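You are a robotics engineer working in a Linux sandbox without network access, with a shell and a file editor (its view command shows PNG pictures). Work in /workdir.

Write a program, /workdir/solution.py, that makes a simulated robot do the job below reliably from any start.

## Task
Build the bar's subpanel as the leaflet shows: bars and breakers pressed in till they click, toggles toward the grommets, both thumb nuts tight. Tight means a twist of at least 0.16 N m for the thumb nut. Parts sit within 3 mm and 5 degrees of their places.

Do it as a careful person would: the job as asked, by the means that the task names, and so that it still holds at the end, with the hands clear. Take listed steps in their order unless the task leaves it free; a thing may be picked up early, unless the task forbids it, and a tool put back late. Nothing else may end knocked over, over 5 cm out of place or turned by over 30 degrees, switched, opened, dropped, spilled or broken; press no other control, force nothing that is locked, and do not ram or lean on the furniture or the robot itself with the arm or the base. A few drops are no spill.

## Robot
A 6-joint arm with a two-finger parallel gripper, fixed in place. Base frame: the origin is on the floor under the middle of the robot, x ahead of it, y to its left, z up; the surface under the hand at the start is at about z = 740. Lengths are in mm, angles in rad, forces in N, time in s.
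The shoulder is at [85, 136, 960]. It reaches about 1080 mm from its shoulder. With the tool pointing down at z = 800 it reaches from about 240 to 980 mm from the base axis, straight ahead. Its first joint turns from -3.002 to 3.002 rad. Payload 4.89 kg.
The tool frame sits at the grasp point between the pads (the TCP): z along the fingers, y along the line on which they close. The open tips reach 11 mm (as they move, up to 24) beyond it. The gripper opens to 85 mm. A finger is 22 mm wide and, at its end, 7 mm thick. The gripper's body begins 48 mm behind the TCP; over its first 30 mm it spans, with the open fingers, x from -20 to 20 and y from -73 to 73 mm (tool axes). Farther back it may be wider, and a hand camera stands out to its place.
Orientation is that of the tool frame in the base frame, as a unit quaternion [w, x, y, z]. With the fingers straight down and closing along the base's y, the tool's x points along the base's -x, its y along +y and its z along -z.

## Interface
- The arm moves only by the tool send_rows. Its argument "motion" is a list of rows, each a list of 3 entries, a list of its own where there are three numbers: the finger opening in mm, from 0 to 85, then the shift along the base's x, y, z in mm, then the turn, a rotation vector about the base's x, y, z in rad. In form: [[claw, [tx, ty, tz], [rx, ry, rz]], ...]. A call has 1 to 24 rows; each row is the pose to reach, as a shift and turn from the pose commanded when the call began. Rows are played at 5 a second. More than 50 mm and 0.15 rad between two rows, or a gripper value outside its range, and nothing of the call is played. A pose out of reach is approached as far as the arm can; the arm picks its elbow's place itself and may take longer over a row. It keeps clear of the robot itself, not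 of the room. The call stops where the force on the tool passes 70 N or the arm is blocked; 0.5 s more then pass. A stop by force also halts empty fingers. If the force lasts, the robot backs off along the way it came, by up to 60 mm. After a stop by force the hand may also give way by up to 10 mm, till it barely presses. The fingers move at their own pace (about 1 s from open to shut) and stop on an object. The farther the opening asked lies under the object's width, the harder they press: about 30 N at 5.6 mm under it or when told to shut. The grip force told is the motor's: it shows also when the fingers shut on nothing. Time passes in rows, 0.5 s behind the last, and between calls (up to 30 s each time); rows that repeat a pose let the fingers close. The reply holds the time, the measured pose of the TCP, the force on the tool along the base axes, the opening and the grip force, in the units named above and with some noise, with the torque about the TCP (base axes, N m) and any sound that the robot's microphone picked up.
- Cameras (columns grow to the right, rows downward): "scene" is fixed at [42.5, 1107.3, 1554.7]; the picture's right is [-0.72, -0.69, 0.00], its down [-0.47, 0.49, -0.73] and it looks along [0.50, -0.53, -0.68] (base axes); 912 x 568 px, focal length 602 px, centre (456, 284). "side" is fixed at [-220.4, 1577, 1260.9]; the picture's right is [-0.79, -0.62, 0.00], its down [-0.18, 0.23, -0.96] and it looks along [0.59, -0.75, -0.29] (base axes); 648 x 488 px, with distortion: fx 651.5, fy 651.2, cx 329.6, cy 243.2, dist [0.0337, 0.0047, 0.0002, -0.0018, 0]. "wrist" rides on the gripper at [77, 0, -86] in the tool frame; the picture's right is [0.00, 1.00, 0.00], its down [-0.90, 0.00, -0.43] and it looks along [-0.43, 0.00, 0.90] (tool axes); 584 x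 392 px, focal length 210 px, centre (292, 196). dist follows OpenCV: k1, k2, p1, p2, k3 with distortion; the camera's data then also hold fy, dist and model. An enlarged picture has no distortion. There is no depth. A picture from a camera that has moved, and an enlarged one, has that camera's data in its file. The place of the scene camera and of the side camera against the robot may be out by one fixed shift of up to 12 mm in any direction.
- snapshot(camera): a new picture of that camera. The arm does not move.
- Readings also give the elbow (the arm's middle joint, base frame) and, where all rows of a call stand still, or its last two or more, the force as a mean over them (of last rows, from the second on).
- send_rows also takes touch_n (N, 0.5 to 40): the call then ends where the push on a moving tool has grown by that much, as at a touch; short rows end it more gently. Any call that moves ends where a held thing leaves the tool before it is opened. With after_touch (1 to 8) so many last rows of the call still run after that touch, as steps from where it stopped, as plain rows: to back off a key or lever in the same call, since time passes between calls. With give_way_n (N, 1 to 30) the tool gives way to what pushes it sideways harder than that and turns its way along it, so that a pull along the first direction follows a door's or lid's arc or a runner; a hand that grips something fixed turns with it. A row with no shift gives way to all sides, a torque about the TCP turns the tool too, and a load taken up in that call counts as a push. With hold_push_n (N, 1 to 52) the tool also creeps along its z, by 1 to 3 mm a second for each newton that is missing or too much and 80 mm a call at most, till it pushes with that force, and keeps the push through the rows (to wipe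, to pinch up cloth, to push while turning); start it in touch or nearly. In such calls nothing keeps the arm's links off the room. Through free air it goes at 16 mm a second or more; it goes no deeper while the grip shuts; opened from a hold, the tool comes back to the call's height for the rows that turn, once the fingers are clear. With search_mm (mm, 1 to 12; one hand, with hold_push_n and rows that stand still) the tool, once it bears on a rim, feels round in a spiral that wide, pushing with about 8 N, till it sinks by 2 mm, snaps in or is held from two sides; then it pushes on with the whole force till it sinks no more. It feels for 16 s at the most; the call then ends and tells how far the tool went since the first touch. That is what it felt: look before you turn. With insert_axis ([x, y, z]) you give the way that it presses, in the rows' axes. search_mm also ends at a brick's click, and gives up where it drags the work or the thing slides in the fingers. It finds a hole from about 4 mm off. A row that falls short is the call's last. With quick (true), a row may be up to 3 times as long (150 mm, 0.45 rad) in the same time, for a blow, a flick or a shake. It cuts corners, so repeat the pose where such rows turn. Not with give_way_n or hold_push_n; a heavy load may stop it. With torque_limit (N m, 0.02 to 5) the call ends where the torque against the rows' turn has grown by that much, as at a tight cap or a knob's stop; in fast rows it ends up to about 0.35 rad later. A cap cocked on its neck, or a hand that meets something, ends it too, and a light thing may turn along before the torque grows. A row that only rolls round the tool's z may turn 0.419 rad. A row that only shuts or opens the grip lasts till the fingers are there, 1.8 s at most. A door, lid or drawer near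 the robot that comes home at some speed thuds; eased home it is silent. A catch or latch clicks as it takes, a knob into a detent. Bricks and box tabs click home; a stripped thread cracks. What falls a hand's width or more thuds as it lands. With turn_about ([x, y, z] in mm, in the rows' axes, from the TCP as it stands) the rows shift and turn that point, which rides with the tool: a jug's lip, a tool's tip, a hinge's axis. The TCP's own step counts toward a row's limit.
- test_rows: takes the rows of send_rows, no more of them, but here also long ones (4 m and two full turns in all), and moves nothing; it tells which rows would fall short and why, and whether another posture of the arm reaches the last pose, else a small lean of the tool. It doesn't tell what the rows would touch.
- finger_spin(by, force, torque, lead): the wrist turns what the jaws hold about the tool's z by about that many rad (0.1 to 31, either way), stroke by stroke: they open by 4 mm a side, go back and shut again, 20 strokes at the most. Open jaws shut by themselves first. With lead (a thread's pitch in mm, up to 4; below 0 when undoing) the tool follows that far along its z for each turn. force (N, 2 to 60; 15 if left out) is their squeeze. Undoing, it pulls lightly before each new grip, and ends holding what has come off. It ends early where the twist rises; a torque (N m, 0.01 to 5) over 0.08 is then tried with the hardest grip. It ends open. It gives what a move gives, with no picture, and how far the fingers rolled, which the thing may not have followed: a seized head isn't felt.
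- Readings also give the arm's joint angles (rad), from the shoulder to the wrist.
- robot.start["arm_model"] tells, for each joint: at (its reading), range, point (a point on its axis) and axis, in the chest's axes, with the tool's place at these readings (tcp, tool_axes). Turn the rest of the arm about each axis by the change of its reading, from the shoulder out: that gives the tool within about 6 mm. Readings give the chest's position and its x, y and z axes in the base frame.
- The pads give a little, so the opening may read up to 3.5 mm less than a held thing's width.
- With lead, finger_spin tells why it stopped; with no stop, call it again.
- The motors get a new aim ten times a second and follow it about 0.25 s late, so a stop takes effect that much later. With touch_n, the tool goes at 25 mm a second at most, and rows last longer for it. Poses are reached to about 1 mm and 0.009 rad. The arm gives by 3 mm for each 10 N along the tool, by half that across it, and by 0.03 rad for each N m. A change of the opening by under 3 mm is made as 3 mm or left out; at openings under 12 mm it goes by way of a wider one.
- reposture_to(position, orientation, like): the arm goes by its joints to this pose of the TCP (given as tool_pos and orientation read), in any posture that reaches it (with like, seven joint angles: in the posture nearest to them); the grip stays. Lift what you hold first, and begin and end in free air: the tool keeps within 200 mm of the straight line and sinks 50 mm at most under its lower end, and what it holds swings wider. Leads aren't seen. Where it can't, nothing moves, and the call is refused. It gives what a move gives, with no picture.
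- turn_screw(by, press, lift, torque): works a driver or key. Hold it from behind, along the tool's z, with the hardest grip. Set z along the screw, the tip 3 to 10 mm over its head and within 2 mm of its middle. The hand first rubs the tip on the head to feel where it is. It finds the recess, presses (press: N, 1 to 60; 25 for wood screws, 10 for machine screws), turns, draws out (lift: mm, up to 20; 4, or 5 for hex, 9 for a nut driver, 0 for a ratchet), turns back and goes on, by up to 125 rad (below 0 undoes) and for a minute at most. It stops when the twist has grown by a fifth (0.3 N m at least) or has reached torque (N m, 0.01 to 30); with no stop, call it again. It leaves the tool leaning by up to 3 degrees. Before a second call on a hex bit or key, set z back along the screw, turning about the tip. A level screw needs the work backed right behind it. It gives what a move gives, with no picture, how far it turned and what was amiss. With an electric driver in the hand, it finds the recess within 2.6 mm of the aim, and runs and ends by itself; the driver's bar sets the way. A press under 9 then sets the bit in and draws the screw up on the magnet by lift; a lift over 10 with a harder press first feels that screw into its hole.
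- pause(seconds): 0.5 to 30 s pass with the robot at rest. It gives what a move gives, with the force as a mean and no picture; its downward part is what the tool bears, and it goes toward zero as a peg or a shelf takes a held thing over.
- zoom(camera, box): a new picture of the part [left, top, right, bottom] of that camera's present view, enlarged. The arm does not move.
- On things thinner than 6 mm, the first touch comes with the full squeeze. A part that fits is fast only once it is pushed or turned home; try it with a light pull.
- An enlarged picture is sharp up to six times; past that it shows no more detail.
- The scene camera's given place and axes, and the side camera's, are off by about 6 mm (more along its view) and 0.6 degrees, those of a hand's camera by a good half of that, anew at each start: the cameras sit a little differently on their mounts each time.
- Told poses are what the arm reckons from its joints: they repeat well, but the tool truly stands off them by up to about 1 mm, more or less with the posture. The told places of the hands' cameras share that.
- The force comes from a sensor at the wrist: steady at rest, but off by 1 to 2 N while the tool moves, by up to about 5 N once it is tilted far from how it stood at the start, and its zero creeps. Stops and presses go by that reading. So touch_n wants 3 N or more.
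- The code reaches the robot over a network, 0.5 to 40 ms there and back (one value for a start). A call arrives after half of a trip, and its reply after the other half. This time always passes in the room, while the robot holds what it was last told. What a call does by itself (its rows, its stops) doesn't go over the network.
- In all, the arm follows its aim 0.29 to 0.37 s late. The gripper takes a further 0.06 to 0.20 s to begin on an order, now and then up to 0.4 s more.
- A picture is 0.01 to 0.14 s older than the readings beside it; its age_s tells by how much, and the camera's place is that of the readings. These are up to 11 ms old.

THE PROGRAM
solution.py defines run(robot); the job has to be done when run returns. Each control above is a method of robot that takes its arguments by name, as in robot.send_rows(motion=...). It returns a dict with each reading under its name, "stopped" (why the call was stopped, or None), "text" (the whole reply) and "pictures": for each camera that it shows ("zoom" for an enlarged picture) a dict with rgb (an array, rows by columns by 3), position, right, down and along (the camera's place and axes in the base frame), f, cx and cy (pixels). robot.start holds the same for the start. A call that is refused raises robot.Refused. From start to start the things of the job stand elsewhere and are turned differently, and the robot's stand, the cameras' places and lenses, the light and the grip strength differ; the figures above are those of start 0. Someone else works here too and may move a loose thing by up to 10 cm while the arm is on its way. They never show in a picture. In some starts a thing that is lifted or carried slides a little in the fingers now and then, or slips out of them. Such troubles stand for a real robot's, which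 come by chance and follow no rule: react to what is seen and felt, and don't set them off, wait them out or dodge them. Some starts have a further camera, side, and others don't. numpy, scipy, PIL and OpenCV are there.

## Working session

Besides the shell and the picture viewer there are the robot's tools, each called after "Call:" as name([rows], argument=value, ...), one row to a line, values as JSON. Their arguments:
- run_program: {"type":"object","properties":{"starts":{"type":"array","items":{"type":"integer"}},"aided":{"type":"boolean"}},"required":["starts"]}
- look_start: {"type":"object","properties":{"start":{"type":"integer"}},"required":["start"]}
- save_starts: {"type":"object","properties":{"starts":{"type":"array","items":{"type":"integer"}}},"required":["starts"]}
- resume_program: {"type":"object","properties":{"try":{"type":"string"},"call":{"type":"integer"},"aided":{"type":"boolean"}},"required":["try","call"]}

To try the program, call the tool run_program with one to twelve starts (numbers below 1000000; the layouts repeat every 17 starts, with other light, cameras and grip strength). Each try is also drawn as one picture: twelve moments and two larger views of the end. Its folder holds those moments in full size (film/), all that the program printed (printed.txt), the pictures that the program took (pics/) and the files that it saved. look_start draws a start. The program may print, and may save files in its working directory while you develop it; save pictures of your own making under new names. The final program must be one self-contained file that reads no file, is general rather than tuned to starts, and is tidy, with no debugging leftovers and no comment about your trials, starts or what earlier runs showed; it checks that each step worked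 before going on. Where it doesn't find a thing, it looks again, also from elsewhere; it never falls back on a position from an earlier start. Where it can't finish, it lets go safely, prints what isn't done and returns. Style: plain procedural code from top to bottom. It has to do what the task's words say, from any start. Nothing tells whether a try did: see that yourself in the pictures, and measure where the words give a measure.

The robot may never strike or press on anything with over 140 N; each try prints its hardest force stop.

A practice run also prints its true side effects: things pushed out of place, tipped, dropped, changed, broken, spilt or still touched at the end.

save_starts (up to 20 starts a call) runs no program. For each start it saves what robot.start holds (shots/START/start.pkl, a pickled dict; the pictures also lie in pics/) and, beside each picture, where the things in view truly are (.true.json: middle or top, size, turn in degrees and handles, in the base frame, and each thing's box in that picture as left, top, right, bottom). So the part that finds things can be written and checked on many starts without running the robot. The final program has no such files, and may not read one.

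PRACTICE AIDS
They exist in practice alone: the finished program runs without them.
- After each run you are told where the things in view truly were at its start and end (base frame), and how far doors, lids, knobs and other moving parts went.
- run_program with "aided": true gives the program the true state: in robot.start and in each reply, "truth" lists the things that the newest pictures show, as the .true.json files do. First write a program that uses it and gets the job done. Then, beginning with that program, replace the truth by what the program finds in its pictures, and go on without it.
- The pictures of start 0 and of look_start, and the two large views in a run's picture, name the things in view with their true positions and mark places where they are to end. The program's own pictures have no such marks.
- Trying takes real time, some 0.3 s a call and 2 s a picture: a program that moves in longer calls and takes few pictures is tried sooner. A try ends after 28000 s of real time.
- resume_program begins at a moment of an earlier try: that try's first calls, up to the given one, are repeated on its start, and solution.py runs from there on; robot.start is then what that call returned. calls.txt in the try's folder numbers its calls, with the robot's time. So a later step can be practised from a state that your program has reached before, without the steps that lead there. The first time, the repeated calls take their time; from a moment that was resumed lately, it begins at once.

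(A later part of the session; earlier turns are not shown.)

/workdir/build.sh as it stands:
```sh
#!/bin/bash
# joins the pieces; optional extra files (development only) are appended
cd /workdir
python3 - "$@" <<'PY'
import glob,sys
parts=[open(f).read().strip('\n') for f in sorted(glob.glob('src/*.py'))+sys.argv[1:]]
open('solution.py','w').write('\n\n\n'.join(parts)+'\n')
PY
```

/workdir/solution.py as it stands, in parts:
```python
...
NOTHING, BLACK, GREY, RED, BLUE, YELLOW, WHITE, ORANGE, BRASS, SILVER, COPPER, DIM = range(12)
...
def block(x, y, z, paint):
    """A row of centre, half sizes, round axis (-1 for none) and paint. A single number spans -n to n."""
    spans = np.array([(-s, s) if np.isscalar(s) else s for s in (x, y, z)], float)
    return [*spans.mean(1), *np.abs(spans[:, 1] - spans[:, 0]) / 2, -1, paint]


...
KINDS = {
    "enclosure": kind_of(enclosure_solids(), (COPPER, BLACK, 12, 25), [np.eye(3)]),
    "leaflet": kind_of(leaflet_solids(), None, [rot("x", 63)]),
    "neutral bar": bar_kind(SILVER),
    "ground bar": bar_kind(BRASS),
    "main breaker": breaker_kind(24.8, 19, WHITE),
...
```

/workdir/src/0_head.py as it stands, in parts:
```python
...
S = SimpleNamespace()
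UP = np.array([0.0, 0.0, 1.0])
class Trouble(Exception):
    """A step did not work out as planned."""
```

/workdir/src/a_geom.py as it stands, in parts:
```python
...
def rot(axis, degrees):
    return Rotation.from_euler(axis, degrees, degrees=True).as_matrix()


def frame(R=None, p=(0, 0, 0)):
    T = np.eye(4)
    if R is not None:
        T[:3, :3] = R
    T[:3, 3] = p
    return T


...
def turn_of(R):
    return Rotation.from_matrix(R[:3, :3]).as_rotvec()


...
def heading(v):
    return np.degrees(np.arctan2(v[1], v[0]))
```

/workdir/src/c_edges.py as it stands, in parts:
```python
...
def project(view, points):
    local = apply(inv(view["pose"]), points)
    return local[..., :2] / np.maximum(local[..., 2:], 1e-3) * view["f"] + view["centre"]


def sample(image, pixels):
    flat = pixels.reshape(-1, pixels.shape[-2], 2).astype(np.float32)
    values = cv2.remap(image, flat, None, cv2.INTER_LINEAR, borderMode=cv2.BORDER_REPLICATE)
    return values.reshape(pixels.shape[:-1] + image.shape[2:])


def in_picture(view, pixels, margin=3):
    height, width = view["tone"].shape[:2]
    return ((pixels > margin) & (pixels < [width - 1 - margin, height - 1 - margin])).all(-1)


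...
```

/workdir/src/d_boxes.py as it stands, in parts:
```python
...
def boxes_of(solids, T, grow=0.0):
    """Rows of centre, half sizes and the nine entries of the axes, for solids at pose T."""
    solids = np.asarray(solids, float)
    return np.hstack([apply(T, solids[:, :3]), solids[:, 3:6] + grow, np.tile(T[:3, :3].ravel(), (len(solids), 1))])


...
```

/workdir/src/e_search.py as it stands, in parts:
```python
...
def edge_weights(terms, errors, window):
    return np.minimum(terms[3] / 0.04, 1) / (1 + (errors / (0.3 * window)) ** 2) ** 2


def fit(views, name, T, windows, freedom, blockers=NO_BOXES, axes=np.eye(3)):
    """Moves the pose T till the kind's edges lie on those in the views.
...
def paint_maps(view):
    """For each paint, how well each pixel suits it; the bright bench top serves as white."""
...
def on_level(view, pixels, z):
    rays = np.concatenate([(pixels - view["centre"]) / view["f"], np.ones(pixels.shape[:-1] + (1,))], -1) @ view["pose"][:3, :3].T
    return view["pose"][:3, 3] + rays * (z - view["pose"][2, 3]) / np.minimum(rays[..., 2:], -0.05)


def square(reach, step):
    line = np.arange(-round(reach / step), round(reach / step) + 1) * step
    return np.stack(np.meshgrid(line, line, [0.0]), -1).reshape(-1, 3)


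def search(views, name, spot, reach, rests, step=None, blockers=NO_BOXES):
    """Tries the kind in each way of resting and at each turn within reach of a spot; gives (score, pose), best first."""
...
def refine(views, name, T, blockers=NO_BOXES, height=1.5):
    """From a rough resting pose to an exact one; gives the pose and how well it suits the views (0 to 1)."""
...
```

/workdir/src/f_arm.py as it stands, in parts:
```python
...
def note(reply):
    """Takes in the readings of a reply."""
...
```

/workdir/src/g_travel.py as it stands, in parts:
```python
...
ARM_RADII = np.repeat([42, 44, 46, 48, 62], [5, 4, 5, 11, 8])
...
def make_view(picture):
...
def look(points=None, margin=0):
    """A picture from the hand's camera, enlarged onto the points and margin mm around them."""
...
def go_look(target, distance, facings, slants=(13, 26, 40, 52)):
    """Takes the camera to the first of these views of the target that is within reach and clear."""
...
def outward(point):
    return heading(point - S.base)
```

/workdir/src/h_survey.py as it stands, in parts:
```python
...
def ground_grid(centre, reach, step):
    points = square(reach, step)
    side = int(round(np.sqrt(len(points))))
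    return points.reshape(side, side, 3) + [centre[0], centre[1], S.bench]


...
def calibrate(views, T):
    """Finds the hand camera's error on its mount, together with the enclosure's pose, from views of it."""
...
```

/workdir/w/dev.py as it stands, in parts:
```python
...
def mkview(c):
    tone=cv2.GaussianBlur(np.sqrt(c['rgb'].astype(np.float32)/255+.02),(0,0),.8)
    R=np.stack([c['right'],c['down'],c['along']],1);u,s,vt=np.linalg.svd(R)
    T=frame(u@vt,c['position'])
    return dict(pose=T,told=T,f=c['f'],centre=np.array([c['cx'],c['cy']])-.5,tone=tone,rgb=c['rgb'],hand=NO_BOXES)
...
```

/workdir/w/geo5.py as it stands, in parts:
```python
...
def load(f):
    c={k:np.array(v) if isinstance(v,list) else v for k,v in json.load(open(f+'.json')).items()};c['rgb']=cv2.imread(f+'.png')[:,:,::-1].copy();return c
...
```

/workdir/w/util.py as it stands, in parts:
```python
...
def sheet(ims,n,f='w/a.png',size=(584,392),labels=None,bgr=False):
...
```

```bash
cd /workdir && cat src/f_arm.py src/g_travel.py src/h_survey.py w/collect.py w/dev.py w/util.py
```

```text
# ---------------------------------------------------------------- the arm


def measure_arm(start):
    """Takes the lengths of the links and the joints' ranges from the robot's own model."""
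    model = start["arm_model"]
    used = [0, 1, 3, 4, 5, 6]
    points = np.array(model["point"])[used] + start["chest position"]
    axes = unit(np.array(model["axis"])[used])

    def apart(a, b, axis):
        return np.linalg.norm(np.cross(b - a, axis))

    S.base = np.array([*points[0, :2], points[1, 2]])
    S.upper_arm, S.forearm = apart(points[1], points[2], axes[1]), apart(points[2], points[3], axes[1])
    S.wrist_side = (points[4] - points[0]) @ axes[1]
    S.wrist_offset = apart(points[4], points[5], axes[5])
    S.hand_length = (np.add(model["tcp"], start["chest position"]) - points[4]) @ axes[5]
    S.limits = np.array(model["range"])[used] + [0.1, -0.1]
    S.limits[2, 0] = 0.12
    S.limits[4] = [0.45, np.pi - 0.45]


def wrist_axes(position, z):
    """For a TCP and a tool's z: the wrist's middle, the shoulder's axis and the middle wrist joint's axis."""
    wrist = position - S.hand_length * z
    out = wrist - S.base
    swing = np.arctan2(out[..., 1], out[..., 0]) - np.arcsin(np.minimum(1, S.wrist_side / np.hypot(out[..., 0], out[..., 1])))
    shoulder = np.stack([-np.sin(swing), np.cos(swing), 0 * swing], -1)
    return wrist, shoulder, unit(np.cross(z, shoulder))


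def solve_arm(poses):
    """The joint angles at these poses, by how far each is out of reach (mm), and points along the arm."""
    z = poses[..., :3, 2]
    wrist, shoulder, link = wrist_axes(poses[..., :3, 3], z)
    ahead = np.cross(shoulder, UP)
    knuckle = wrist - S.wrist_offset * link
    out, rise = ((knuckle - S.base) * ahead).sum(-1), knuckle[..., 2] - S.base[2]
    a, b = S.upper_arm, S.forearm
    bend = np.arccos(np.clip((out ** 2 + rise ** 2 - a * a - b * b) / (2 * a * b), -1, 1))
    lift = np.arctan2(out, rise) - np.arctan2(b * np.sin(bend), a + b * np.cos(bend))
    pitch = np.arctan2(-link[..., 2], (link * ahead).sum(-1))
    roll = np.arctan2((poses[..., :3, 1] * link).sum(-1), -(poses[..., :3, 0] * link).sum(-1))
    joints = np.stack([np.arctan2(ahead[..., 1], ahead[..., 0]), lift, bend, lift + bend - pitch,
                       np.arccos(np.clip((z * shoulder).sum(-1), -1, 1)), roll], -1)
    longest = np.sqrt(a * a + b * b + 2 * a * b * np.cos(S.limits[2, 0] + 0.01))
    beyond = out - np.sqrt(np.maximum(longest ** 2 - rise ** 2, 0))
    elbow = S.base + a * (np.sin(lift)[..., None] * ahead + np.cos(lift)[..., None] * UP)
    side = S.wrist_side * shoulder
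    chain = [(poses[..., :3, 3] - 140 * z, wrist - 25 * z, 5), (wrist, knuckle - 20 * link, 4),
             (knuckle, knuckle - 1.15 * side, 5), (knuckle - side, elbow, 11), (elbow + side, S.base + side, 8)]
    spheres = [p + (q - p) * t for p, q, count in chain for t in np.linspace(0, 1, count)]
    return joints, beyond, np.stack(spheres, -2)


def reachable(poses, spare=0.0):
    joints, beyond, _ = solve_arm(poses)
    return ((joints >= S.limits[:, 0]) & (joints <= S.limits[:, 1])).all(-1) & (beyond <= -spare + 0.5)


def tool_poses(positions, z, rolls):
    """Tool poses from TCPs, directions of the fingers and angles of the last joint."""
    link = wrist_axes(positions, z)[2]
    x = -link * np.cos(rolls)[..., None] - np.cross(z, link) * np.sin(rolls)[..., None]
    poses = np.tile(np.eye(4), rolls.shape + (1, 1))
    poses[..., :3, :] = np.stack([x, np.cross(z, x), z, positions], -1)
    return poses


def pulled_in(poses):
    """The poses, each drawn toward the shoulder as far as the arm needs to reach it."""
    poses = np.array(poses)
    joints, beyond, _ = solve_arm(poses)
    poses[..., 0, 3] -= np.maximum(beyond, 0) * np.cos(joints[..., 0])
    poses[..., 1, 3] -= np.maximum(beyond, 0) * np.sin(joints[..., 0])
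    return poses


def line(A, B, count):
    """count poses from A (left out) straight to B."""
    t = np.arange(1, count + 1)[:, None] / count
    poses = np.tile(np.eye(4), (count, 1, 1))
    poses[:, :3, :3] = Rotation.from_rotvec(t * turn_of(B[:3, :3] @ A[:3, :3].T)).as_matrix() @ A[:3, :3]
    poses[:, :3, 3] = A[:3, 3] + t * (B[:3, 3] - A[:3, 3])
    return poses


def rows_needed(A, B, step):
    return int(max(1, np.ceil(np.linalg.norm(B[:3, 3] - A[:3, 3]) / step), np.ceil(angle_between(A, B) / 7)))


def swing(A, B, step):
    """Poses from A (left out) to B round the robot's base, with the last joint kept in its range."""
    ends = np.array([A, B])
    out = ends[:, :3, 3] - S.base
    polar = np.column_stack([np.hypot(out[:, 0], out[:, 1]), np.arctan2(out[:, 1], out[:, 0]), ends[:, 2, 3],
                             solve_arm(ends)[0][:, 5], ends[:, :3, 2]])
    t = np.linspace(0, 1, 121)
    mixed = polar[0] + t[:, None] * (polar[1] - polar[0])
    positions = np.column_stack([S.base[0] + mixed[:, 0] * np.cos(mixed[:, 1]), S.base[1] + mixed[:, 0] * np.sin(mixed[:, 1]), mixed[:, 2]])
    poses = tool_poses(positions, unit(mixed[:, 4:]), mixed[:, 3])
    turns = Rotation.from_matrix(poses[1:, :3, :3] @ poses[:-1, :3, :3].transpose(0, 2, 1)).magnitude()
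    effort = np.maximum(np.linalg.norm(np.diff(positions, axis=0), axis=1) / step, turns / 0.115) + 1e-6
    effort = np.concatenate([[0], np.cumsum(effort)])
    chosen = np.searchsorted(effort, np.linspace(0, effort[-1], int(np.ceil(effort[-1])) + 1)[1:])
    return poses[np.minimum(chosen, 120)]


def note(reply):
    """Takes in the readings of a reply."""
    w, x, y, z = reply["orientation"]
    S.tool = frame(Rotation.from_quat([x, y, z, w]).as_matrix(), reply["tool_pos"])
    S.reply = reply
    S.force = np.array(reply.get("mean force", reply["ft_force"]), float)
    return reply


def send(poses, gap=None, **options):
    """One call of rows through these poses; the rows count from where the tool now stands."""
    S.gap = S.gap if gap is None else float(np.clip(gap, 0, 85))
    rows = [[S.gap, (T[:3, 3] - S.tool[:3, 3]).tolist(), turn_of(T[:3, :3] @ S.tool[:3, :3].T).tolist()] for T in poses]
    return note(S.robot.send_rows(motion=rows, **options))


def follow(poses, gap=None):
    """Goes through the poses in free air and comes to rest at the last."""
    poses = list(poses) + [poses[-1]]
    while poses:
        rows = []
        while poses and len(rows) < 22:
            last = rows[-1] if rows else S.tool
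            rows.append(line(last, poses[0], rows_needed(last, poses[0], 48))[0])
            if np.allclose(rows[-1], poses[0], atol=1e-6):
                poses.pop(0)
        reply = send(rows, gap)
        if reply["stopped"]:
            raise Trouble("a move was stopped: " + str(reply["stopped"]))
        if np.linalg.norm(S.tool[:3, 3] - rows[-1][:3, 3]) > 25 or angle_between(S.tool, rows[-1]) > 8:
            raise Trouble("the arm did not get where it was sent")


def settle(T, within=0.3):
    """Takes out what is left between the tool and the pose T."""
    for _ in range(3):
        if np.linalg.norm(S.tool[:3, 3] - T[:3, 3]) < within and angle_between(S.tool, T) < within:
            return
        follow([T])


def slide(T, step=25, gap=None):
    follow(line(S.tool, T, rows_needed(S.tool, T, step)), gap)
# ---------------------------------------------------------------- getting about without touching anything

FAR = 25.0
DOWN = np.diag([-1.0, 1.0, -1.0])
ARM_RADII = np.repeat([42, 44, 46, 48, 62], [5, 4, 5, 11, 8])


def obstacles(without=()):
    """The boxes of everything known on the bench, but for the given things."""
    known = [boxes_of(KINDS[t["kind"]]["solids"], t["pose"]) for t in S.things
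             if t["pose"] is not None and not any(t is other for other in without)]
    return np.vstack([S.clutter] + known)


def clearance(poses, gap, world, load=NO_BOXES):
    """At each pose, the least distance (up to FAR) from the hand, its load and the arm to the world."""
    poses = np.asarray(poses)
    shapes = np.vstack([hand_boxes(gap), load])
    moved = placed(shapes, poses)
    spheres = solve_arm(poses)[2]
    least = np.minimum(FAR, (spheres[..., 2] - ARM_RADII).min(1) - S.bench)
    bulk = moved[:, 2:len(shapes) - len(load)]
    least = np.minimum(least, (bulk[..., 2] - (np.abs(bulk[..., 12:]) * bulk[..., 3:6]).sum(-1)).min(1) - S.bench)
    close = world[(point_gaps(poses[:, :3, 3], world) < 150 + 60 * bool(len(load))).any(0)]
    rough = point_gaps(moved[..., :3], close) - np.linalg.norm(shapes[:, 3:6], axis=1)[:, None]
    k, m, n = np.nonzero(rough < FAR)
    if len(k):
        np.minimum.at(least, k, box_gaps(moved[k, m], close[n]))
    tops = world[:, 2] + (np.abs(world[:, 12:]) * world[:, 3:6]).sum(1)
    tall = world[tops > (spheres[..., 2] - ARM_RADII).min() - FAR]
    if len(tall):
        least = np.minimum(least, (point_gaps(spheres, tall).min(-1) - ARM_RADII).min(1))
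    return least


def raised(T, by):
    return pulled_in(shifted(T, by * UP))


def route(A, B, gap, world, load=NO_BOXES, step=45):
    """The lowest way from A to B that stays clear: up, round the base, and down. None if there is none."""
    wanted = np.minimum(10, clearance([A, B], gap, world, load) - 1.5)
    for extra in (0, 25, 55, 90, 130, 180, 240, 320):
        level = max(A[2, 3], B[2, 3]) + extra
        top_a, top_b = raised(A, level - A[2, 3]), raised(B, level - B[2, 3])
        across = pulled_in(swing(top_a, top_b, 15))
        rise, sink = line(A, top_a, rows_needed(A, top_a, 20)), line(top_b, B, rows_needed(top_b, B, 20))
        if not reachable(across).all() or clearance(across, gap, world, load).min() < min(10, wanted.min() + extra / 4):
            continue
        if all(clearance(leg, gap, world, load).min() >= least for leg, least in zip((rise, sink), wanted)):
            return [*line(A, top_a, rows_needed(A, top_a, step)), *pulled_in(swing(top_a, top_b, step)),
                    *line(top_b, B, rows_needed(top_b, B, step))]
    return None


def load_boxes():
    return NO_BOXES if S.held is None else boxes_of(KINDS[S.held["kind"]]["solids"], S.held["in hand"])


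def travel(T, gap=None):
    """Takes the hand, with what it holds, to the pose T."""
    world, load = obstacles([S.held]), load_boxes()
    width = max(S.gap, gap or 0) if S.held is None else S.held["width"]
    way = route(S.tool, T, width, world, load, 45 if S.held is None else 32)
    if way is None:
        raise Trouble("no clear way for the hand")
    follow(way, gap)


# ---------------------------------------------------------------- taking pictures


def make_view(picture):
    u, _, vt = np.linalg.svd(np.stack([picture["right"], picture["down"], picture["along"]], 1))
    told = frame(u @ vt, picture["position"])
    tone = cv2.GaussianBlur(np.sqrt(picture["rgb"].astype(np.float32) / 255 + 0.02), (0, 0), 0.8)
    return dict(told=told, pose=nudged(told, S.camera_error), f=picture["f"], rgb=picture["rgb"], tone=tone,
                centre=np.array([picture["cx"], picture["cy"]]) - 0.5, tool=S.tool,
                hand=placed(hand_boxes(S.reply["finger_gap"]), S.tool))


def look(points=None, margin=0):
    """A picture from the hand's camera, enlarged onto the points and margin mm around them."""
    height, width = S.lens["rgb"].shape[:2]
    box = [0, 0, width, height]
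    if points is not None:
        now = dict(S.lens, pose=S.tool @ S.mount)
        points = np.atleast_2d(points)
        depth = np.maximum(apply(inv(now["pose"]), points)[:, 2:], 30)
        pixels, pad = project(now, points), margin * now["f"] / depth
        low, high = (pixels - pad).min(0), (pixels + pad).max(0)
        half = np.array([width, height]) / 2 * np.clip(((high - low) / [width, height]).max(), 1 / 6, 1)
        middle = np.clip((low + high) / 2, half, [width, height] - half)
        box = np.rint([*(middle - half), *(middle + half)]).astype(int).tolist()
    return make_view(note(S.robot.zoom(camera="wrist", box=box))["pictures"]["zoom"])


def viewpoint(target, distance, facing, slant):
    """The tool pose whose camera looks along the heading facing, slant degrees off the plumb line, at the target."""
    R = rot("z", facing) @ rot("y", 13 - slant) @ DOWN
    sight = rot("z", facing) @ rot("y", -slant) @ -UP
    return frame(R, target - distance * sight - R @ S.mount[:3, 3])


def go_look(target, distance, facings, slants=(13, 26, 40, 52)):
    """Takes the camera to the first of these views of the target that is within reach and clear."""
    poses = np.array([viewpoint(target, distance, facing, slant) for slant in slants for facing in facings])
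    poses = poses[reachable(poses, 5)]
    world = obstacles()
    for T in poses:
        way = clearance([T], S.gap, world)[0] > 12 and route(S.tool, T, S.gap, world)
        if way:
            follow(way)
            return True
    return False


def outward(point):
    return heading(point - S.base)
# ---------------------------------------------------------------- the first look round


def ground_grid(centre, reach, step):
    points = square(reach, step)
    side = int(round(np.sqrt(len(points))))
    return points.reshape(side, side, 3) + [centre[0], centre[1], S.bench]


def find_enclosure():
    """Looks down from high up, first where the scene camera points and then all round."""
    scene = S.robot.start["pictures"]["scene"]
    hint = scene["position"] + scene["along"] * (S.bench - scene["position"][2]) / scene["along"][2]
    for turn in (0, 40, -40, 80, -80, 120, -120):
        facing = outward(hint) + turn
        target = np.array([*(S.base + rot("z", facing) @ [720, 0, 0])[:2], S.bench])
        if not go_look(target, 560, [facing]):
            continue
        view = look(target, 400)
        spots = likely_spots(view, "enclosure", ground_grid(target, 600, 4), 5)
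        rough = [found for _, spot in spots for found in search([view], "enclosure", spot, 80, KINDS["enclosure"]["usual"], 5)]
        for _, T in sorted(rough, key=lambda f: -f[0])[:4]:
            close = look(T[:3, 3], 170)
            T, quality = max((refine([close], "enclosure", P, height=5) for _, P in search(
                [close], "enclosure", T[:3, 3], 24, KINDS["enclosure"]["usual"], 4)), key=lambda f: f[1])
            print('box', T[:3, 3], heading(T[:3, 0]), quality)
            if quality > 0.45:
                return T
    raise Trouble("the enclosure was not found")


def calibrate(views, T):
    """Finds the hand camera's error on its mount, together with the enclosure's pose, from views of it."""
    kind = KINDS["enclosure"]
    prior = np.diag(1 / np.array([20, 20, 10, 0.01, 0.01, 0.1, 3, 3, 3, 0.008, 0.008, 0.008]) ** 2)
    state = np.concatenate([np.zeros(6), S.camera_error])

    def errors_at(x, seen):
        return np.concatenate([edge_errors(dict(v, pose=nudged(v["told"], x[6:])), nudged(T, x[:6]), t) for v, t in seen])

    # Each view is first matched by itself, since together they disagree by the camera's error.
    singles = [refine([v], "enclosure", search_near([v], "enclosure", T, 12), height=4)[0] for v in views]
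    for window in (1.0, 1.5, 1.0, 0.7):
        seen = [(v, terms) for v, P in zip(views, singles) for terms in [edge_terms(v, kind, P, window, NO_BOXES)] if terms]
        terms = [np.concatenate([t[k] for _, t in seen]) for k in range(5)]
        for width in (10, 3, 1.5, window, window):
            errors = errors_at(state, seen)
            J = np.array([errors_at(state + d, seen) - errors for d in 1e-5 * np.eye(12)]).T / 1e-5
            weights = edge_weights(terms, errors, width) / 2
            state = state - np.linalg.solve(J.T @ (J * weights[:, None]) + prior, J.T @ (weights * errors) + prior @ state)
        S.camera_error = state[6:]
        singles = [nudged(T, state[:6])] * len(views)
        for v in views:
            v["pose"] = nudged(v["told"], S.camera_error)
    return singles[0]


def search_near(views, name, T, reach, blockers=NO_BOXES):
    """The best pose within reach of T that is turned as T is."""
    step = max(1.5, reach / 6)
    shifts = square(reach, step)
    scores = np.mean([likeness(v, name, [T], shifts, step, blockers) for v in views], 0)
    return shifted(T, shifts[scores.argmax()])


def begin(robot):
    S.robot = robot
    note(robot.start)
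    measure_arm(robot.start)
    S.gap, S.held, S.things, S.bench, S.camera_error = 85.0, None, [], 740.0, np.zeros(6)
    S.lens = make_view(robot.start["pictures"]["wrist"])
    S.mount = inv(S.tool) @ S.lens["pose"]
    # Till the bench has been surveyed, the hand keeps out of the whole layer in which things may stand.
    S.clutter = boxes_of([block(2000, 2000, (0, 275), NOTHING)], frame(None, S.bench * UP))
    S.clutter[0, 3:5] = 2000
def run(robot):
    import pickle,time
    t0=time.time()
    begin(robot)
    S.clutter[0,2]-=0
    slide(raised(S.tool,max(0,1120-S.tool[2,3])),45)
    global ARM_RADII
    ARM_RADII=ARM_RADII.copy();ARM_RADII[-8:]=-200;ARM_RADII[14:25]=0
    T=find_enclosure()
    out=dict(T=T,cal=[],tiles=[],wide=[],truth={})
    def keep(v): return {k:v[k] for k in('told','f','rgb','centre','tool','hand')}
    c=apply(T,[0,0,30]);V=[]
    for turn,sl in((0,(13,26,40)),(-110,(13,2,-10,-22)),(110,(13,2,-10,-22)),(0,(42,50))):
        if go_look(c,410 if sl[0]<40 else 470,[outward(c)+turn,outward(c)+turn*.7],sl):
            V.append(look(c,125));out['cal'].append(keep(V[-1]))
        else: print('no view',turn)
    T=calibrate(V,T);print(T[:3,3],heading(T[:3,0]),turn_of(T),S.camera_error,[round(np.hypot(*(apply(T,[s*102,0,0])[:2]-[60,0]))) for s in(-1,1)])
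    out['T']=T;out['err']=S.camera_error
    for x,y in [(-330,-170),(-130,-170),(70,-170),(270,-170),(470,-170),(470,50),(270,50),(70,50),(-130,50),(-330,50)]:
        p=apply(T,[x,y,0])
        if go_look(p,440,[outward(p)]) or go_look(p,520,[outward(p)]) or go_look(p,620,[outward(p)]):
            out['tiles'].append(keep(look(p,160)));out['wide'].append(keep(look()))
            for t in S.reply.get('truth',[]): out['truth'][(t['name'],tuple(t['centre']))]=t
        else: print('no tile',x,y)
    pickle.dump(out,open('survey.pkl','wb'));print(time.time()-t0)
import sys,glob,json,time,pickle,re,os
sys.path.insert(0,'/workdir/w')
from util import *
for f in sorted(glob.glob('/workdir/src/*.py')): exec(compile(open(f).read(),f,'exec'))
np.set_printoptions(precision=2,suppress=True,linewidth=160)
def mkview(c):
    tone=cv2.GaussianBlur(np.sqrt(c['rgb'].astype(np.float32)/255+.02),(0,0),.8)
    R=np.stack([c['right'],c['down'],c['along']],1);u,s,vt=np.linalg.svd(R)
    T=frame(u@vt,c['position'])
    return dict(pose=T,told=T,f=c['f'],centre=np.array([c['cx'],c['cy']])-.5,tone=tone,rgb=c['rgb'],hand=NO_BOXES)
def draw(v,name,T,col=(0,255,0),im=None,step=None):
    im=v['rgb'].copy() if im is None else im
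    sc=v['f']/np.linalg.norm(v['pose'][:3,3]-T[:3,3])
    P=seen_edges(KINDS[name]['solids'],apply(inv(T),v['pose'][:3,3]),T[2,:3],step or 4/sc)[0]
    for u in project(v,apply(T,P)):
        if abs(u).max()<5000: cv2.circle(im,tuple(np.round(u*16).astype(int).tolist()),6,col,-1,cv2.LINE_AA,4)
    return im
def truth(i):
    T={}
    for f in glob.glob(f'/workdir/shots/{i%17}/pics/*.true.json'):
        for t in json.load(open(f))['things']: T[(t['name'],tuple(t['centre']))]=t
    return list(T.values())
import cv2,numpy as np,pickle
def sheet(ims,n,f='w/a.png',size=(584,392),labels=None,bgr=False):
    out=[]
    for i,im in enumerate(ims):
        im=np.ascontiguousarray(im if bgr else im[:,:,::-1]).astype(np.uint8)
        if size: im=cv2.resize(im,size,interpolation=cv2.INTER_AREA)
        cv2.putText(im,str(labels[i] if labels is not None else i),(5,20),0,.6,(0,0,255),2);out.append(im)
    while len(out)%n: out.append(out[0]*0)
    cv2.imwrite(f,np.vstack([np.hstack(out[k:k+n]) for k in range(0,len(out),n)]))
```

```bash
cd /workdir && python3 - <<'E'
import re
s=open('src/g_travel.py').read()
s=s.replace('return make_view(note(S.robot.zoom(camera="wrist", box=box))["pictures"]["zoom"])','return make_view(S.robot.zoom(camera="wrist", box=box)["pictures"]["zoom"])')
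open('src/g_travel.py','w').write(s)
s=open('src/h_survey.py').read()
i=s.index('    # Till the bench has been surveyed')
s=s[:i]+'''    # Till the bench has been surveyed, the hand keeps out of the whole layer in which things may stand.
    layer = [block((330, 1500), 1500, (0, 275), NOTHING)]
    S.clutter = np.vstack([boxes_of(layer, frame(rot("z", a), [*S.base[:2], S.bench])) for a in range(0, 360, 45)])
'''
open('src/h_survey.py','w').write(s)
s=open('w/collect.py').read()
s=s.replace("    S.clutter[0,2]-=0\n","").replace("    global ARM_RADII\n    ARM_RADII=ARM_RADII.copy();ARM_RADII[-8:]=-200;ARM_RADII[14:25]=0\n","")
s=s.replace("            for t in S.reply.get('truth',[]): out['truth'][(t['name'],tuple(t['centre']))]=t\n","")
open('w/collect.py','w').write(s)
E
./build.sh w/collect.py
```

```text
(no output)
```

Call:
run_program(starts=[0,15], aided=true)

```text
start 0: the program ran to its end; ended at 54 s after 49 calls; force stops 0; side effects: none; picture: runs/007_start0/film.png
truly, at the start (base frame, mm): cable grommet middle [437.0, 711.0, 755.0], turned 111.0 degrees; cable grommet middle [481.0, 475.0, 755.0], turned -57.0 degrees; subpanel cover middle [514.0, 906.0, 762.0], turned -3.0 degrees; main breaker middle [634.0, 387.0, 765.0], turned 79.0 degrees; red breaker middle [428.0, 559.0, 752.0], turned 60.0 degrees; blue breaker middle [425.0, 314.0, 752.0], turned -123.0 degrees; yellow breaker middle [526.0, 361.0, 752.0], turned 114.0 degrees; blue breaker middle [414.0, 426.0, 752.0], turned 95.0 degrees; red breaker middle [660.0, 442.0, 752.0], turned -99.0 degrees; neutral bar middle [533.0, 493.0, 746.0], turned 106.0 degrees; ground bar middle [529.0, 781.0, 746.0], turned 153.0 degrees; thumb nut middle [487.0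, 716.0, 751.0], turned 40.0 degrees; thumb nut middle [748.0, 407.0, 751.0], turned -96.0 degrees; yellow plug middle [505.0, 87.0, 746.0], turned -90.0 degrees; red plug middle [675.0, 67.0, 746.0], turned -90.0 degrees; black plug middle [470.0, 167.0, 746.0], turned -90.0 degrees
truly, at the end (base frame, mm): cable grommet middle [437.0, 711.0, 755.0], turned 111.0 degrees; cable grommet middle [481.0, 475.0, 755.0], turned -57.0 degrees; subpanel cover middle [514.0, 906.0, 762.0], turned -3.0 degrees; main breaker middle [634.0, 387.0, 765.0], turned 79.0 degrees; red breaker middle [428.0, 559.0, 752.0], turned 60.0 degrees; blue breaker middle [425.0, 314.0, 752.0], turned -123.0 degrees; yellow breaker middle [526.0, 361.0, 752.0], turned 114.0 degrees; blue breaker middle [414.0, 426.0, 752.0], turned 95.0 degrees; red breaker middle [660.0, 442.0, 752.0], turned -99.0 degrees; neutral bar middle [533.0, 493.0, 746.0], turned 106.0 degrees; ground bar middle [529.0, 781.0, 746.0], turned 153.0 degrees; thumb nut middle [487.0, 716.0, 751.0], turned 40.0 degrees; thumb nut middle [748.0, 407.0, 751.0], turned -96.0 degrees; cover rest middle [514.0, 906.0, 746.0], turned -93.0 degrees; subpanel leaflet middle [827.0, 658.0, 873.0], turned -89.0 degrees
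box [611.04079171 572.42097659 742.04858865] -90.43010848518718 0.37639542045536994
box [650.54167745 624.97174106 739.49348996] 88.5630335138225 0.2954676930929793
box [612.03933416 725.4447516  739.8318782 ] -89.9467285037702 0.339457650838372
box [656.33985735 732.41107435 740.84679664] 94.32777300620224 0.23862740262351043
box [611.23125247 622.32614058 740.03124037] -90.16616114971515 0.5823750248020683
[612.41930376 624.51568654 741.66050461] -90.01579382517419 [-1.73420774e-03  9.17842734e-04 -1.57107197e+00] [-5.04334555e-01  1.97245971e+00 -6.87423817e-01  9.06753213e-04
  3.85564987e-04 -1.60337042e-03] [913, 760]
40.37681603431702

start 15: the program ran to its end; ended at 61 s after 50 calls; force stops 0; side effects: none; picture: runs/007_start15/film.png
truly, at the start (base frame, mm): cable grommet middle [807.0, -99.0, 755.0], turned -26.0 degrees; cable grommet middle [904.0, -104.0, 755.0], turned 178.0 degrees; subpanel cover middle [1069.0, 262.0, 762.0], turned -71.0 degrees; main breaker middle [679.0, -147.0, 765.0], turned -30.0 degrees; red breaker middle [622.0, -192.0, 774.0], turned 44.0 degrees; blue breaker middle [791.0, 115.0, 752.0], turned 174.0 degrees; yellow breaker middle [778.0, -260.0, 752.0], turned -42.0 degrees; blue breaker middle [726.0, -24.0, 752.0], turned 29.0 degrees; red breaker middle [586.0, -6.0, 752.0], turned 59.0 degrees; neutral bar middle [716.0, 166.0, 746.0], turned -25.0 degrees; ground bar middle [701.0, 71.0, 746.0], turned -131.0 degrees; thumb nut middle [572.0, -101.0, 751.0], turned -68.0 degrees; thumb nut middle [857.0, 239.0, 751.0], turned 33.0 degrees
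truly, at the end (base frame, mm): cable grommet middle [807.0, -99.0, 755.0], turned -26.0 degrees; cable grommet middle [904.0, -104.0, 755.0], turned 178.0 degrees; subpanel cover middle [1069.0, 262.0, 762.0], turned -71.0 degrees; main breaker middle [679.0, -147.0, 765.0], turned -30.0 degrees; red breaker middle [622.0, -192.0, 774.0], turned 44.0 degrees; blue breaker middle [791.0, 115.0, 752.0], turned 174.0 degrees; yellow breaker middle [778.0, -260.0, 752.0], turned -42.0 degrees; blue breaker middle [726.0, -24.0, 752.0], turned 29.0 degrees; red breaker middle [586.0, -6.0, 752.0], turned 59.0 degrees; neutral bar middle [716.0, 166.0, 746.0], turned -25.0 degrees; ground bar middle [701.0, 71.0, 746.0], turned -131.0 degrees; thumb nut middle [572.0, -101.0, 751.0], turned -68.0 degrees; thumb nut middle [857.0, 239.0, 751.0], turned 33.0 degrees; cover rest middle [1085.0, 240.0, 746.0], turned -140.0 degrees; subpanel leaflet middle [1077.0, -123.0, 873.0], turned -135.0 degrees
box [884.07929004  19.88840796 741.2394029 ] -134.7609858398802 0.3447251692179339
box [877.49193106  13.62811168 741.8140232 ] -134.7917264547078 0.34290494878536476
box [1230.72798235 -319.03799912  739.4569881 ] 24.63405885353491 0.13685943917015603
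box [1294.28266707 -315.83545883  740.67347484] 44.22266381263165 0.15326974807164157
box [909.24453959  46.73935948 740.77854358] -134.97301598848208 0.5415243266206239
[912.73249899  43.97693254 741.36004851] -134.98212810773427 [ 9.94644825e-04  2.20841819e-03 -2.35588080e+00] [-1.74860559e+00  5.55438562e-01  4.16835417e+00  4.52617295e-04
 -6.20237511e-03 -1.90623077e-03] [932, 781]
43.84048676490784
```

```bash
cd /workdir && ls runs/007_start0 runs/007_start0/pics | head -60 && cat > w/t2.py <<'E'
from dev import *
import sys
d=pickle.load(open(sys.argv[1],'rb'))
ims=[v['rgb'] for v in d['cal']]+[v['rgb'] for v in d['tiles']]
sheet(ims,4,size=(480,322))
E
cd /workdir && python3 w/t2.py runs/007_start15/survey.pkl
```

```text
runs/007_start0:
calls.txt
film
film.png
pics
printed.txt
solution.py
survey.pkl

runs/007_start0/pics:
000_scene.json
000_scene.png
000_side.json
000_side.png
000_wrist.json
000_wrist.png
003_zoom.json
003_zoom.png
004_zoom.json
004_zoom.png
006_zoom.json
006_zoom.png
007_zoom.json
007_zoom.png
008_zoom.json
008_zoom.png
010_zoom.json
010_zoom.png
011_zoom.json
011_zoom.png
014_zoom.json
014_zoom.png
017_zoom.json
017_zoom.png
021_zoom.json
021_zoom.png
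024_zoom.json
024_zoom.png
026_zoom.json
026_zoom.png
027_zoom.json
027_zoom.png
030_zoom.json
030_zoom.png
031_zoom.json
031_zoom.png
033_zoom.json
033_zoom.png
034_zoom.json
034_zoom.png
036_zoom.json
036_zoom.png
037_zoom.json
037_zoom.png
040_zoom.json
040_zoom.png
041_zoom.json
041_zoom.png
043_zoom.json
043_zoom.png
```

View /workdir/w/a.png

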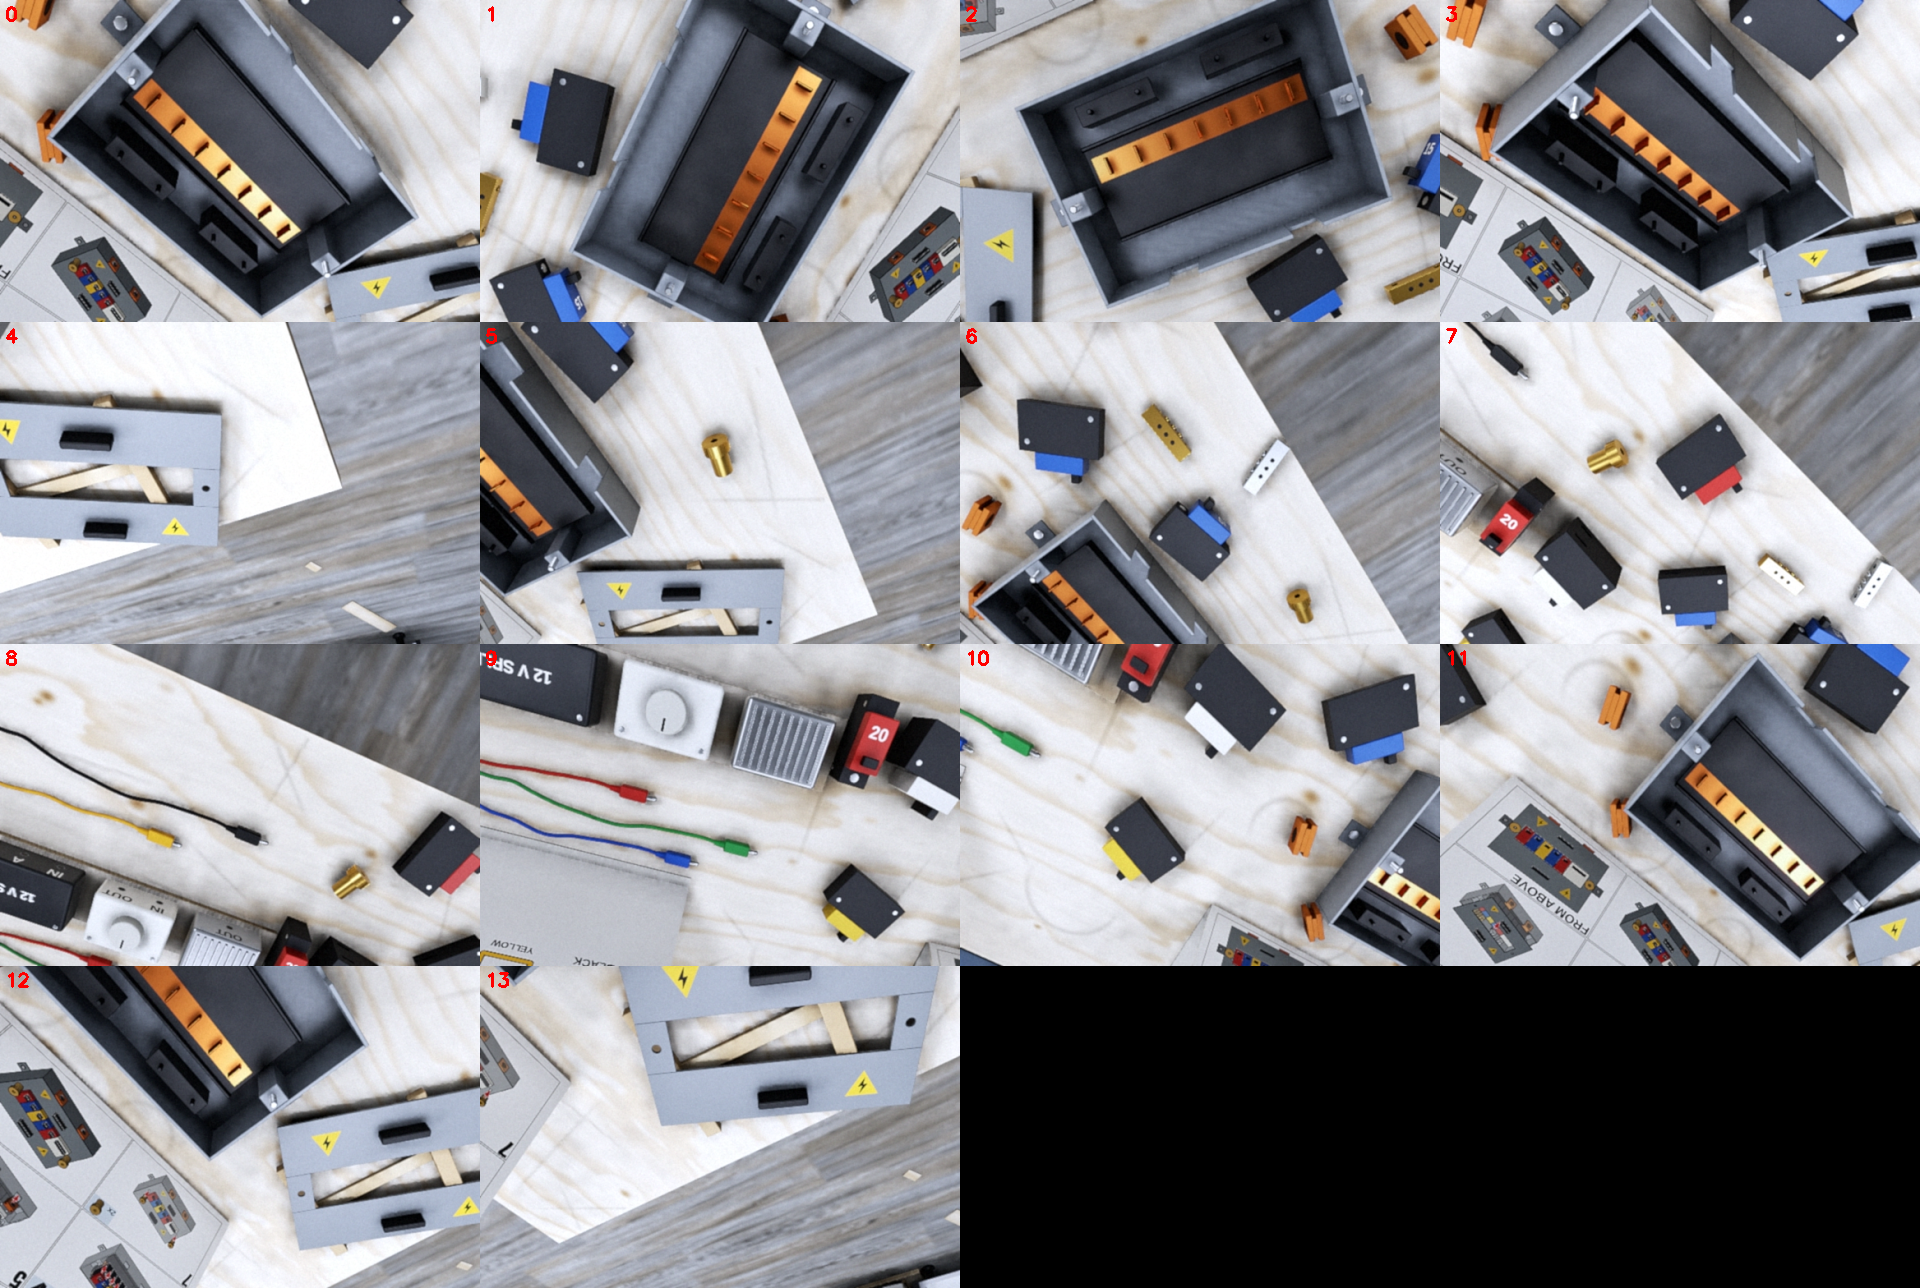

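```bash
cd /workdir && cat runs/007_start0/pics/003_zoom.json && cat > w/t3.py <<'E'
from dev import *
from PIL import Image
def loadpic(f):
    c=json.load(open(f+'.json'));c['rgb']=np.array(Image.open(f+'.png').convert('RGB'));return c
S.bench=740.
ims=[]
for f in ['runs/007_start0/pics/003_zoom','runs/007_start15/pics/003_zoom','runs/007_start15/pics/004_zoom']:
    if not os.path.exists(f+'.png'): continue
    c=loadpic(f);v=mkview(c)
    ims+= [v['rgb'],np.dstack([paint_maps(v)[k] for k in (COPPER,BLACK,GREY)])*255]
sheet(ims,2)
E
python3 w/t3.py; ls runs/007_start15/pics | head -20
```

```text
{"position": [520.8, 374.8, 1285.4], "right": [-0.6296, 0.7769, -0.0014], "down": [0.7015, 0.5694, 0.4286], "along": [0.3338, 0.2688, -0.9036], "f": 267.9, "cx": 292.6, "cy": 249.4, "age_s": 0.017}000_scene.json
000_scene.png
000_side.json
000_side.png
000_wrist.json
000_wrist.png
003_zoom.json
003_zoom.png
004_zoom.json
004_zoom.png
006_zoom.json
006_zoom.png
007_zoom.json
007_zoom.png
008_zoom.json
008_zoom.png
010_zoom.json
010_zoom.png
011_zoom.json
011_zoom.png
```

View /workdir/w/a.png

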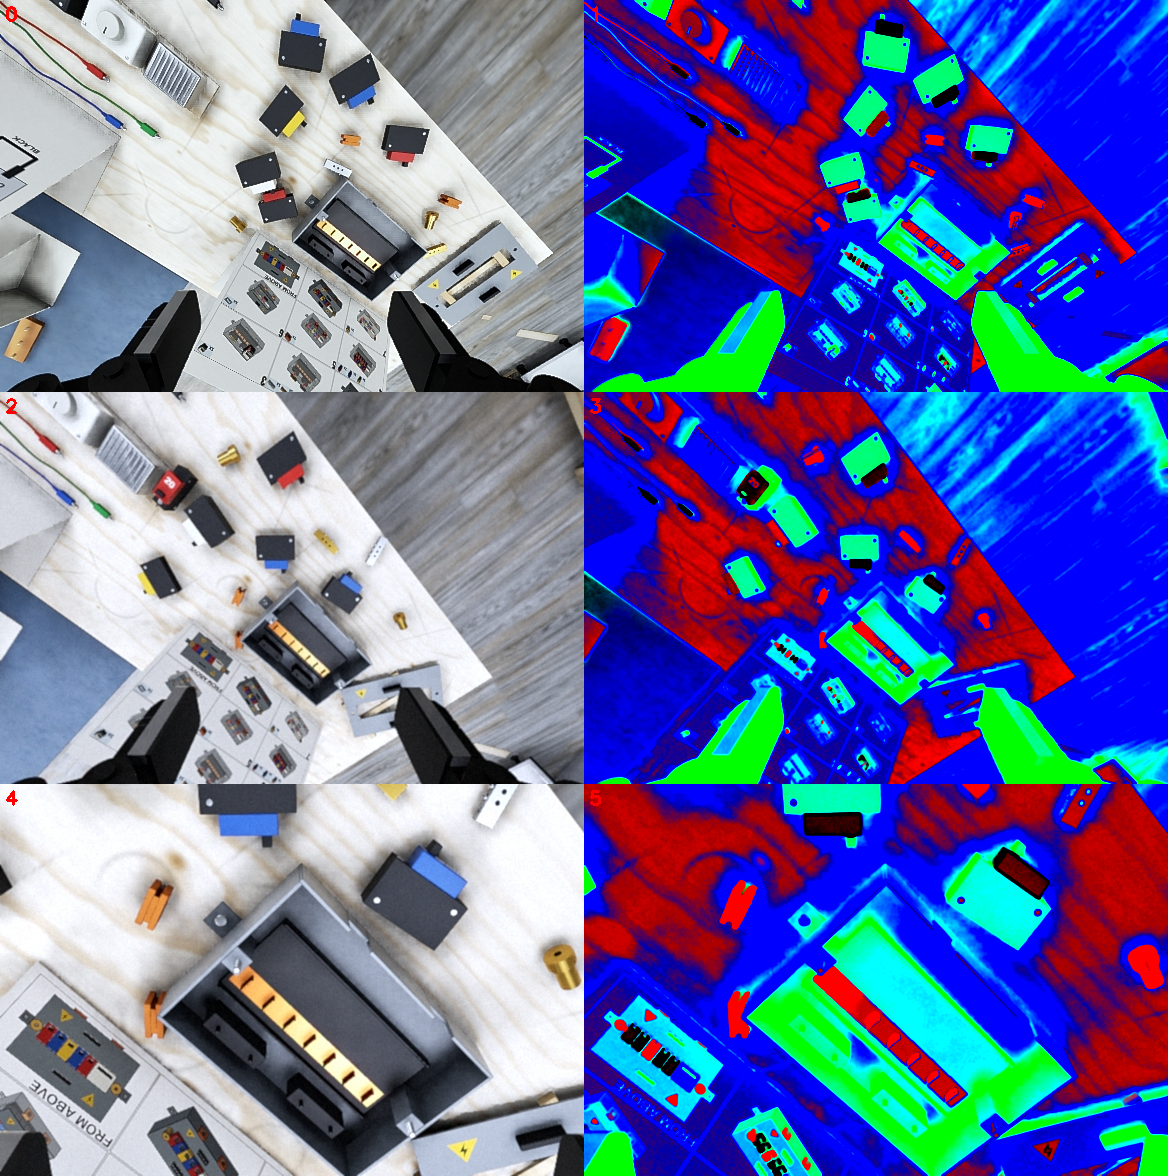

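```bash
cd /workdir && python3 - <<'E'
s=open('src/h_survey.py').read()
i=s.index('def find_enclosure');j=s.index('def calibrate')
s=s[:i]+'''def strip_poses(view, centre):
    """The likeliest poses of the enclosure, told by its long copper strip on the black platform."""
    ground = ground_grid(centre, 600, 4)
    pixels = project(view, ground + 12 * UP)
    copper, dark = (sample(paint_maps(view)[paint], pixels) * in_picture(view, pixels) for paint in (COPPER, BLACK))
    found = []
    for a in range(0, 360, 4):
        x, y, _ = (square(100, 4) @ rot("z", a)).T.reshape(3, 51, 51)
        score = 1.0
        for image, low, high in ((copper, 11, 29), (dark, -34, 6), (dark, 33, 45)):
            band = (np.abs(x) < 86) & (y > low) & (y < high)
            score = score * cv2.filter2D(image, -1, band / band.sum())
        found.append((score.max(), frame(rot("z", a), ground.reshape(-1, 3)[score.argmax()])))
    peaks = [f for k, f in enumerate(found) if f[0] >= max(found[k - 1][0], found[(k + 1) % len(found)][0])]
    return [T for score, T in sorted(peaks, key=lambda f: -f[0])[:4] if score > 0.1]


def find_enclosure():
    """Looks down from high up, first where the scene camera points and then all round."""
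    scene = S.robot.start["pictures"]["scene"]
    hint = scene["position"] + scene["along"] * (S.bench - scene["position"][2]) / scene["along"][2]
    for turn in (0, 25, -25, 60, -60, 100, -100):
        facing = outward(hint) + turn
        target = np.array([*(S.base + rot("z", facing) @ [740, 0, 0])[:2], S.bench])
        if not go_look(target, 560, [facing]):
            continue
        for rough in strip_poses(look(target, 400), target):
            close = look(rough[:3, 3], 170)
            T, quality = max((refine([close], "enclosure", P, height=5) for _, P in search(
                [close], "enclosure", rough[:3, 3], 40, KINDS["enclosure"]["usual"], 4)), key=lambda f: f[1])
            print('box', T[:3, 3], heading(T[:3, 0]), quality)
            if quality > 0.45:
                return T
    raise Trouble("the enclosure was not found")


'''+s[j:]
s=s.replace("prior = np.diag(1 / np.array([20, 20, 10, 0.01, 0.01, 0.1, 3, 3, 3, 0.008, 0.008, 0.008]) ** 2)","prior = np.diag(1 / np.array([20, 20, 1, 0.002, 0.002, 0.1, 3, 3, 3, 0.005, 0.005, 0.005]) ** 2)\n    T = frame(rot(\"z\", heading(T[:3, 0])), [*T[:2, 3], S.bench])")
s=s.replace("weights = edge_weights(terms, errors, width) / 2","weights = edge_weights(terms, errors, width) / 10")
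open('src/h_survey.py','w').write(s)
s=open('w/collect.py').read()
s=s.replace("[(-330,-170),(-130,-170),(70,-170),(270,-170),(470,-170),(470,50),(270,50),(70,50),(-130,50),(-330,50)]","[(-400,-170),(-200,-170),(0,-170),(200,-170),(400,-170),(400,50),(200,50),(0,50),(-200,50),(-400,50)]")
s=s.replace("V.append(look(c,125))","V.append(look(c,135))").replace("look(p,160)","look(p,170)")
s=s.replace("print(T[:3,3],heading(T[:3,0]),turn_of(T),S.camera_error,","print(T[:3,3].round(1),round(heading(T[:3,0]),1),(S.camera_error*[1,1,1,57,57,57]).round(2),").replace(";print(time.time()-t0)","")
open('w/collect.py','w').write(s)
E
cat > w/t3.py <<'E'
from dev import *
from PIL import Image
def loadpic(f):
    c=json.load(open(f+'.json'));c['rgb']=np.array(Image.open(f+'.png').convert('RGB'));return c
S.bench=740.
for f in ['runs/007_start0/pics/003_zoom','runs/007_start15/pics/003_zoom']:
    v=mkview(loadpic(f));t=time.time()
    c=on_level(v,np.array([292.,196]),740)
    print([(T[:2,3],round(heading(T[:3,0]))) for T in strip_poses(v,c)],time.time()-t)
for r in('0','15'):
    d=pickle.load(open(f'runs/007_start{r}/survey.pkl','rb'))
    S.camera_error=np.zeros(6)
    def mk(v): return dict(v,pose=v['told'],tone=cv2.GaussianBlur(np.sqrt(v['rgb'].astype(np.float32)/255+.02),(0,0),.8))
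    V=[mk(v) for v in d['cal']];T=calibrate(V,d['T']);print(T[:3,3],heading(T[:3,0]),S.camera_error*[1,1,1,57,57,57])
    for v in V:
        P,q,_=fit([v],'enclosure',T,[1.5,1,.7],(5,5,.1,.01,.01,2));print('  ',P[:3,3]-T[:3,3],q)
E
python3 w/t3.py; sed -i "s/^            print('box'.*$//" src/h_survey.py; sed -i '/key=lambda f: f\[1\])$/{n;/^$/d}' src/h_survey.py; ./build.sh w/collect.py
```

```text
[(array([612.7 , 628.96]), -92), (array([652.7 , 628.96]), 88), (array([612.7 , 800.96]), 180), (array([616.7 , 776.96]), 0)] 1.56074857711792
[(array([913.2 ,  47.36]), -136), (array([941.2 ,  23.36]), 44), (array([1165.2 ,  323.36]), 136), (array([1149.2 ,  323.36]), 148)] 1.527714490890503
[612.41 624.7  740.71] -90.11256852580789 [-0.45  1.5   0.05  0.06  0.01  0.  ]
   [-0.06  0.09  0.02] 0.7977103974198316
   [-0.05 -0.06  0.02] 0.7769315243129575
   [ 0.03 -0.52  0.  ] 0.8429113575237612
   [ 0.21  0.16 -0.  ] 0.7452758913122753
[912.83  43.93 740.72] -134.9830013061556 [-2.65  0.21  4.28  0.   -0.23 -0.07]
   [-0.01  0.21  0.02] 0.7214963612098523
   [-0.22 -0.17  0.03] 0.7735170505430556
   [ 0.02 -0.11  0.04] 0.7811498450228753
   [0.06 0.06 0.02] 0.6955726826166857
```

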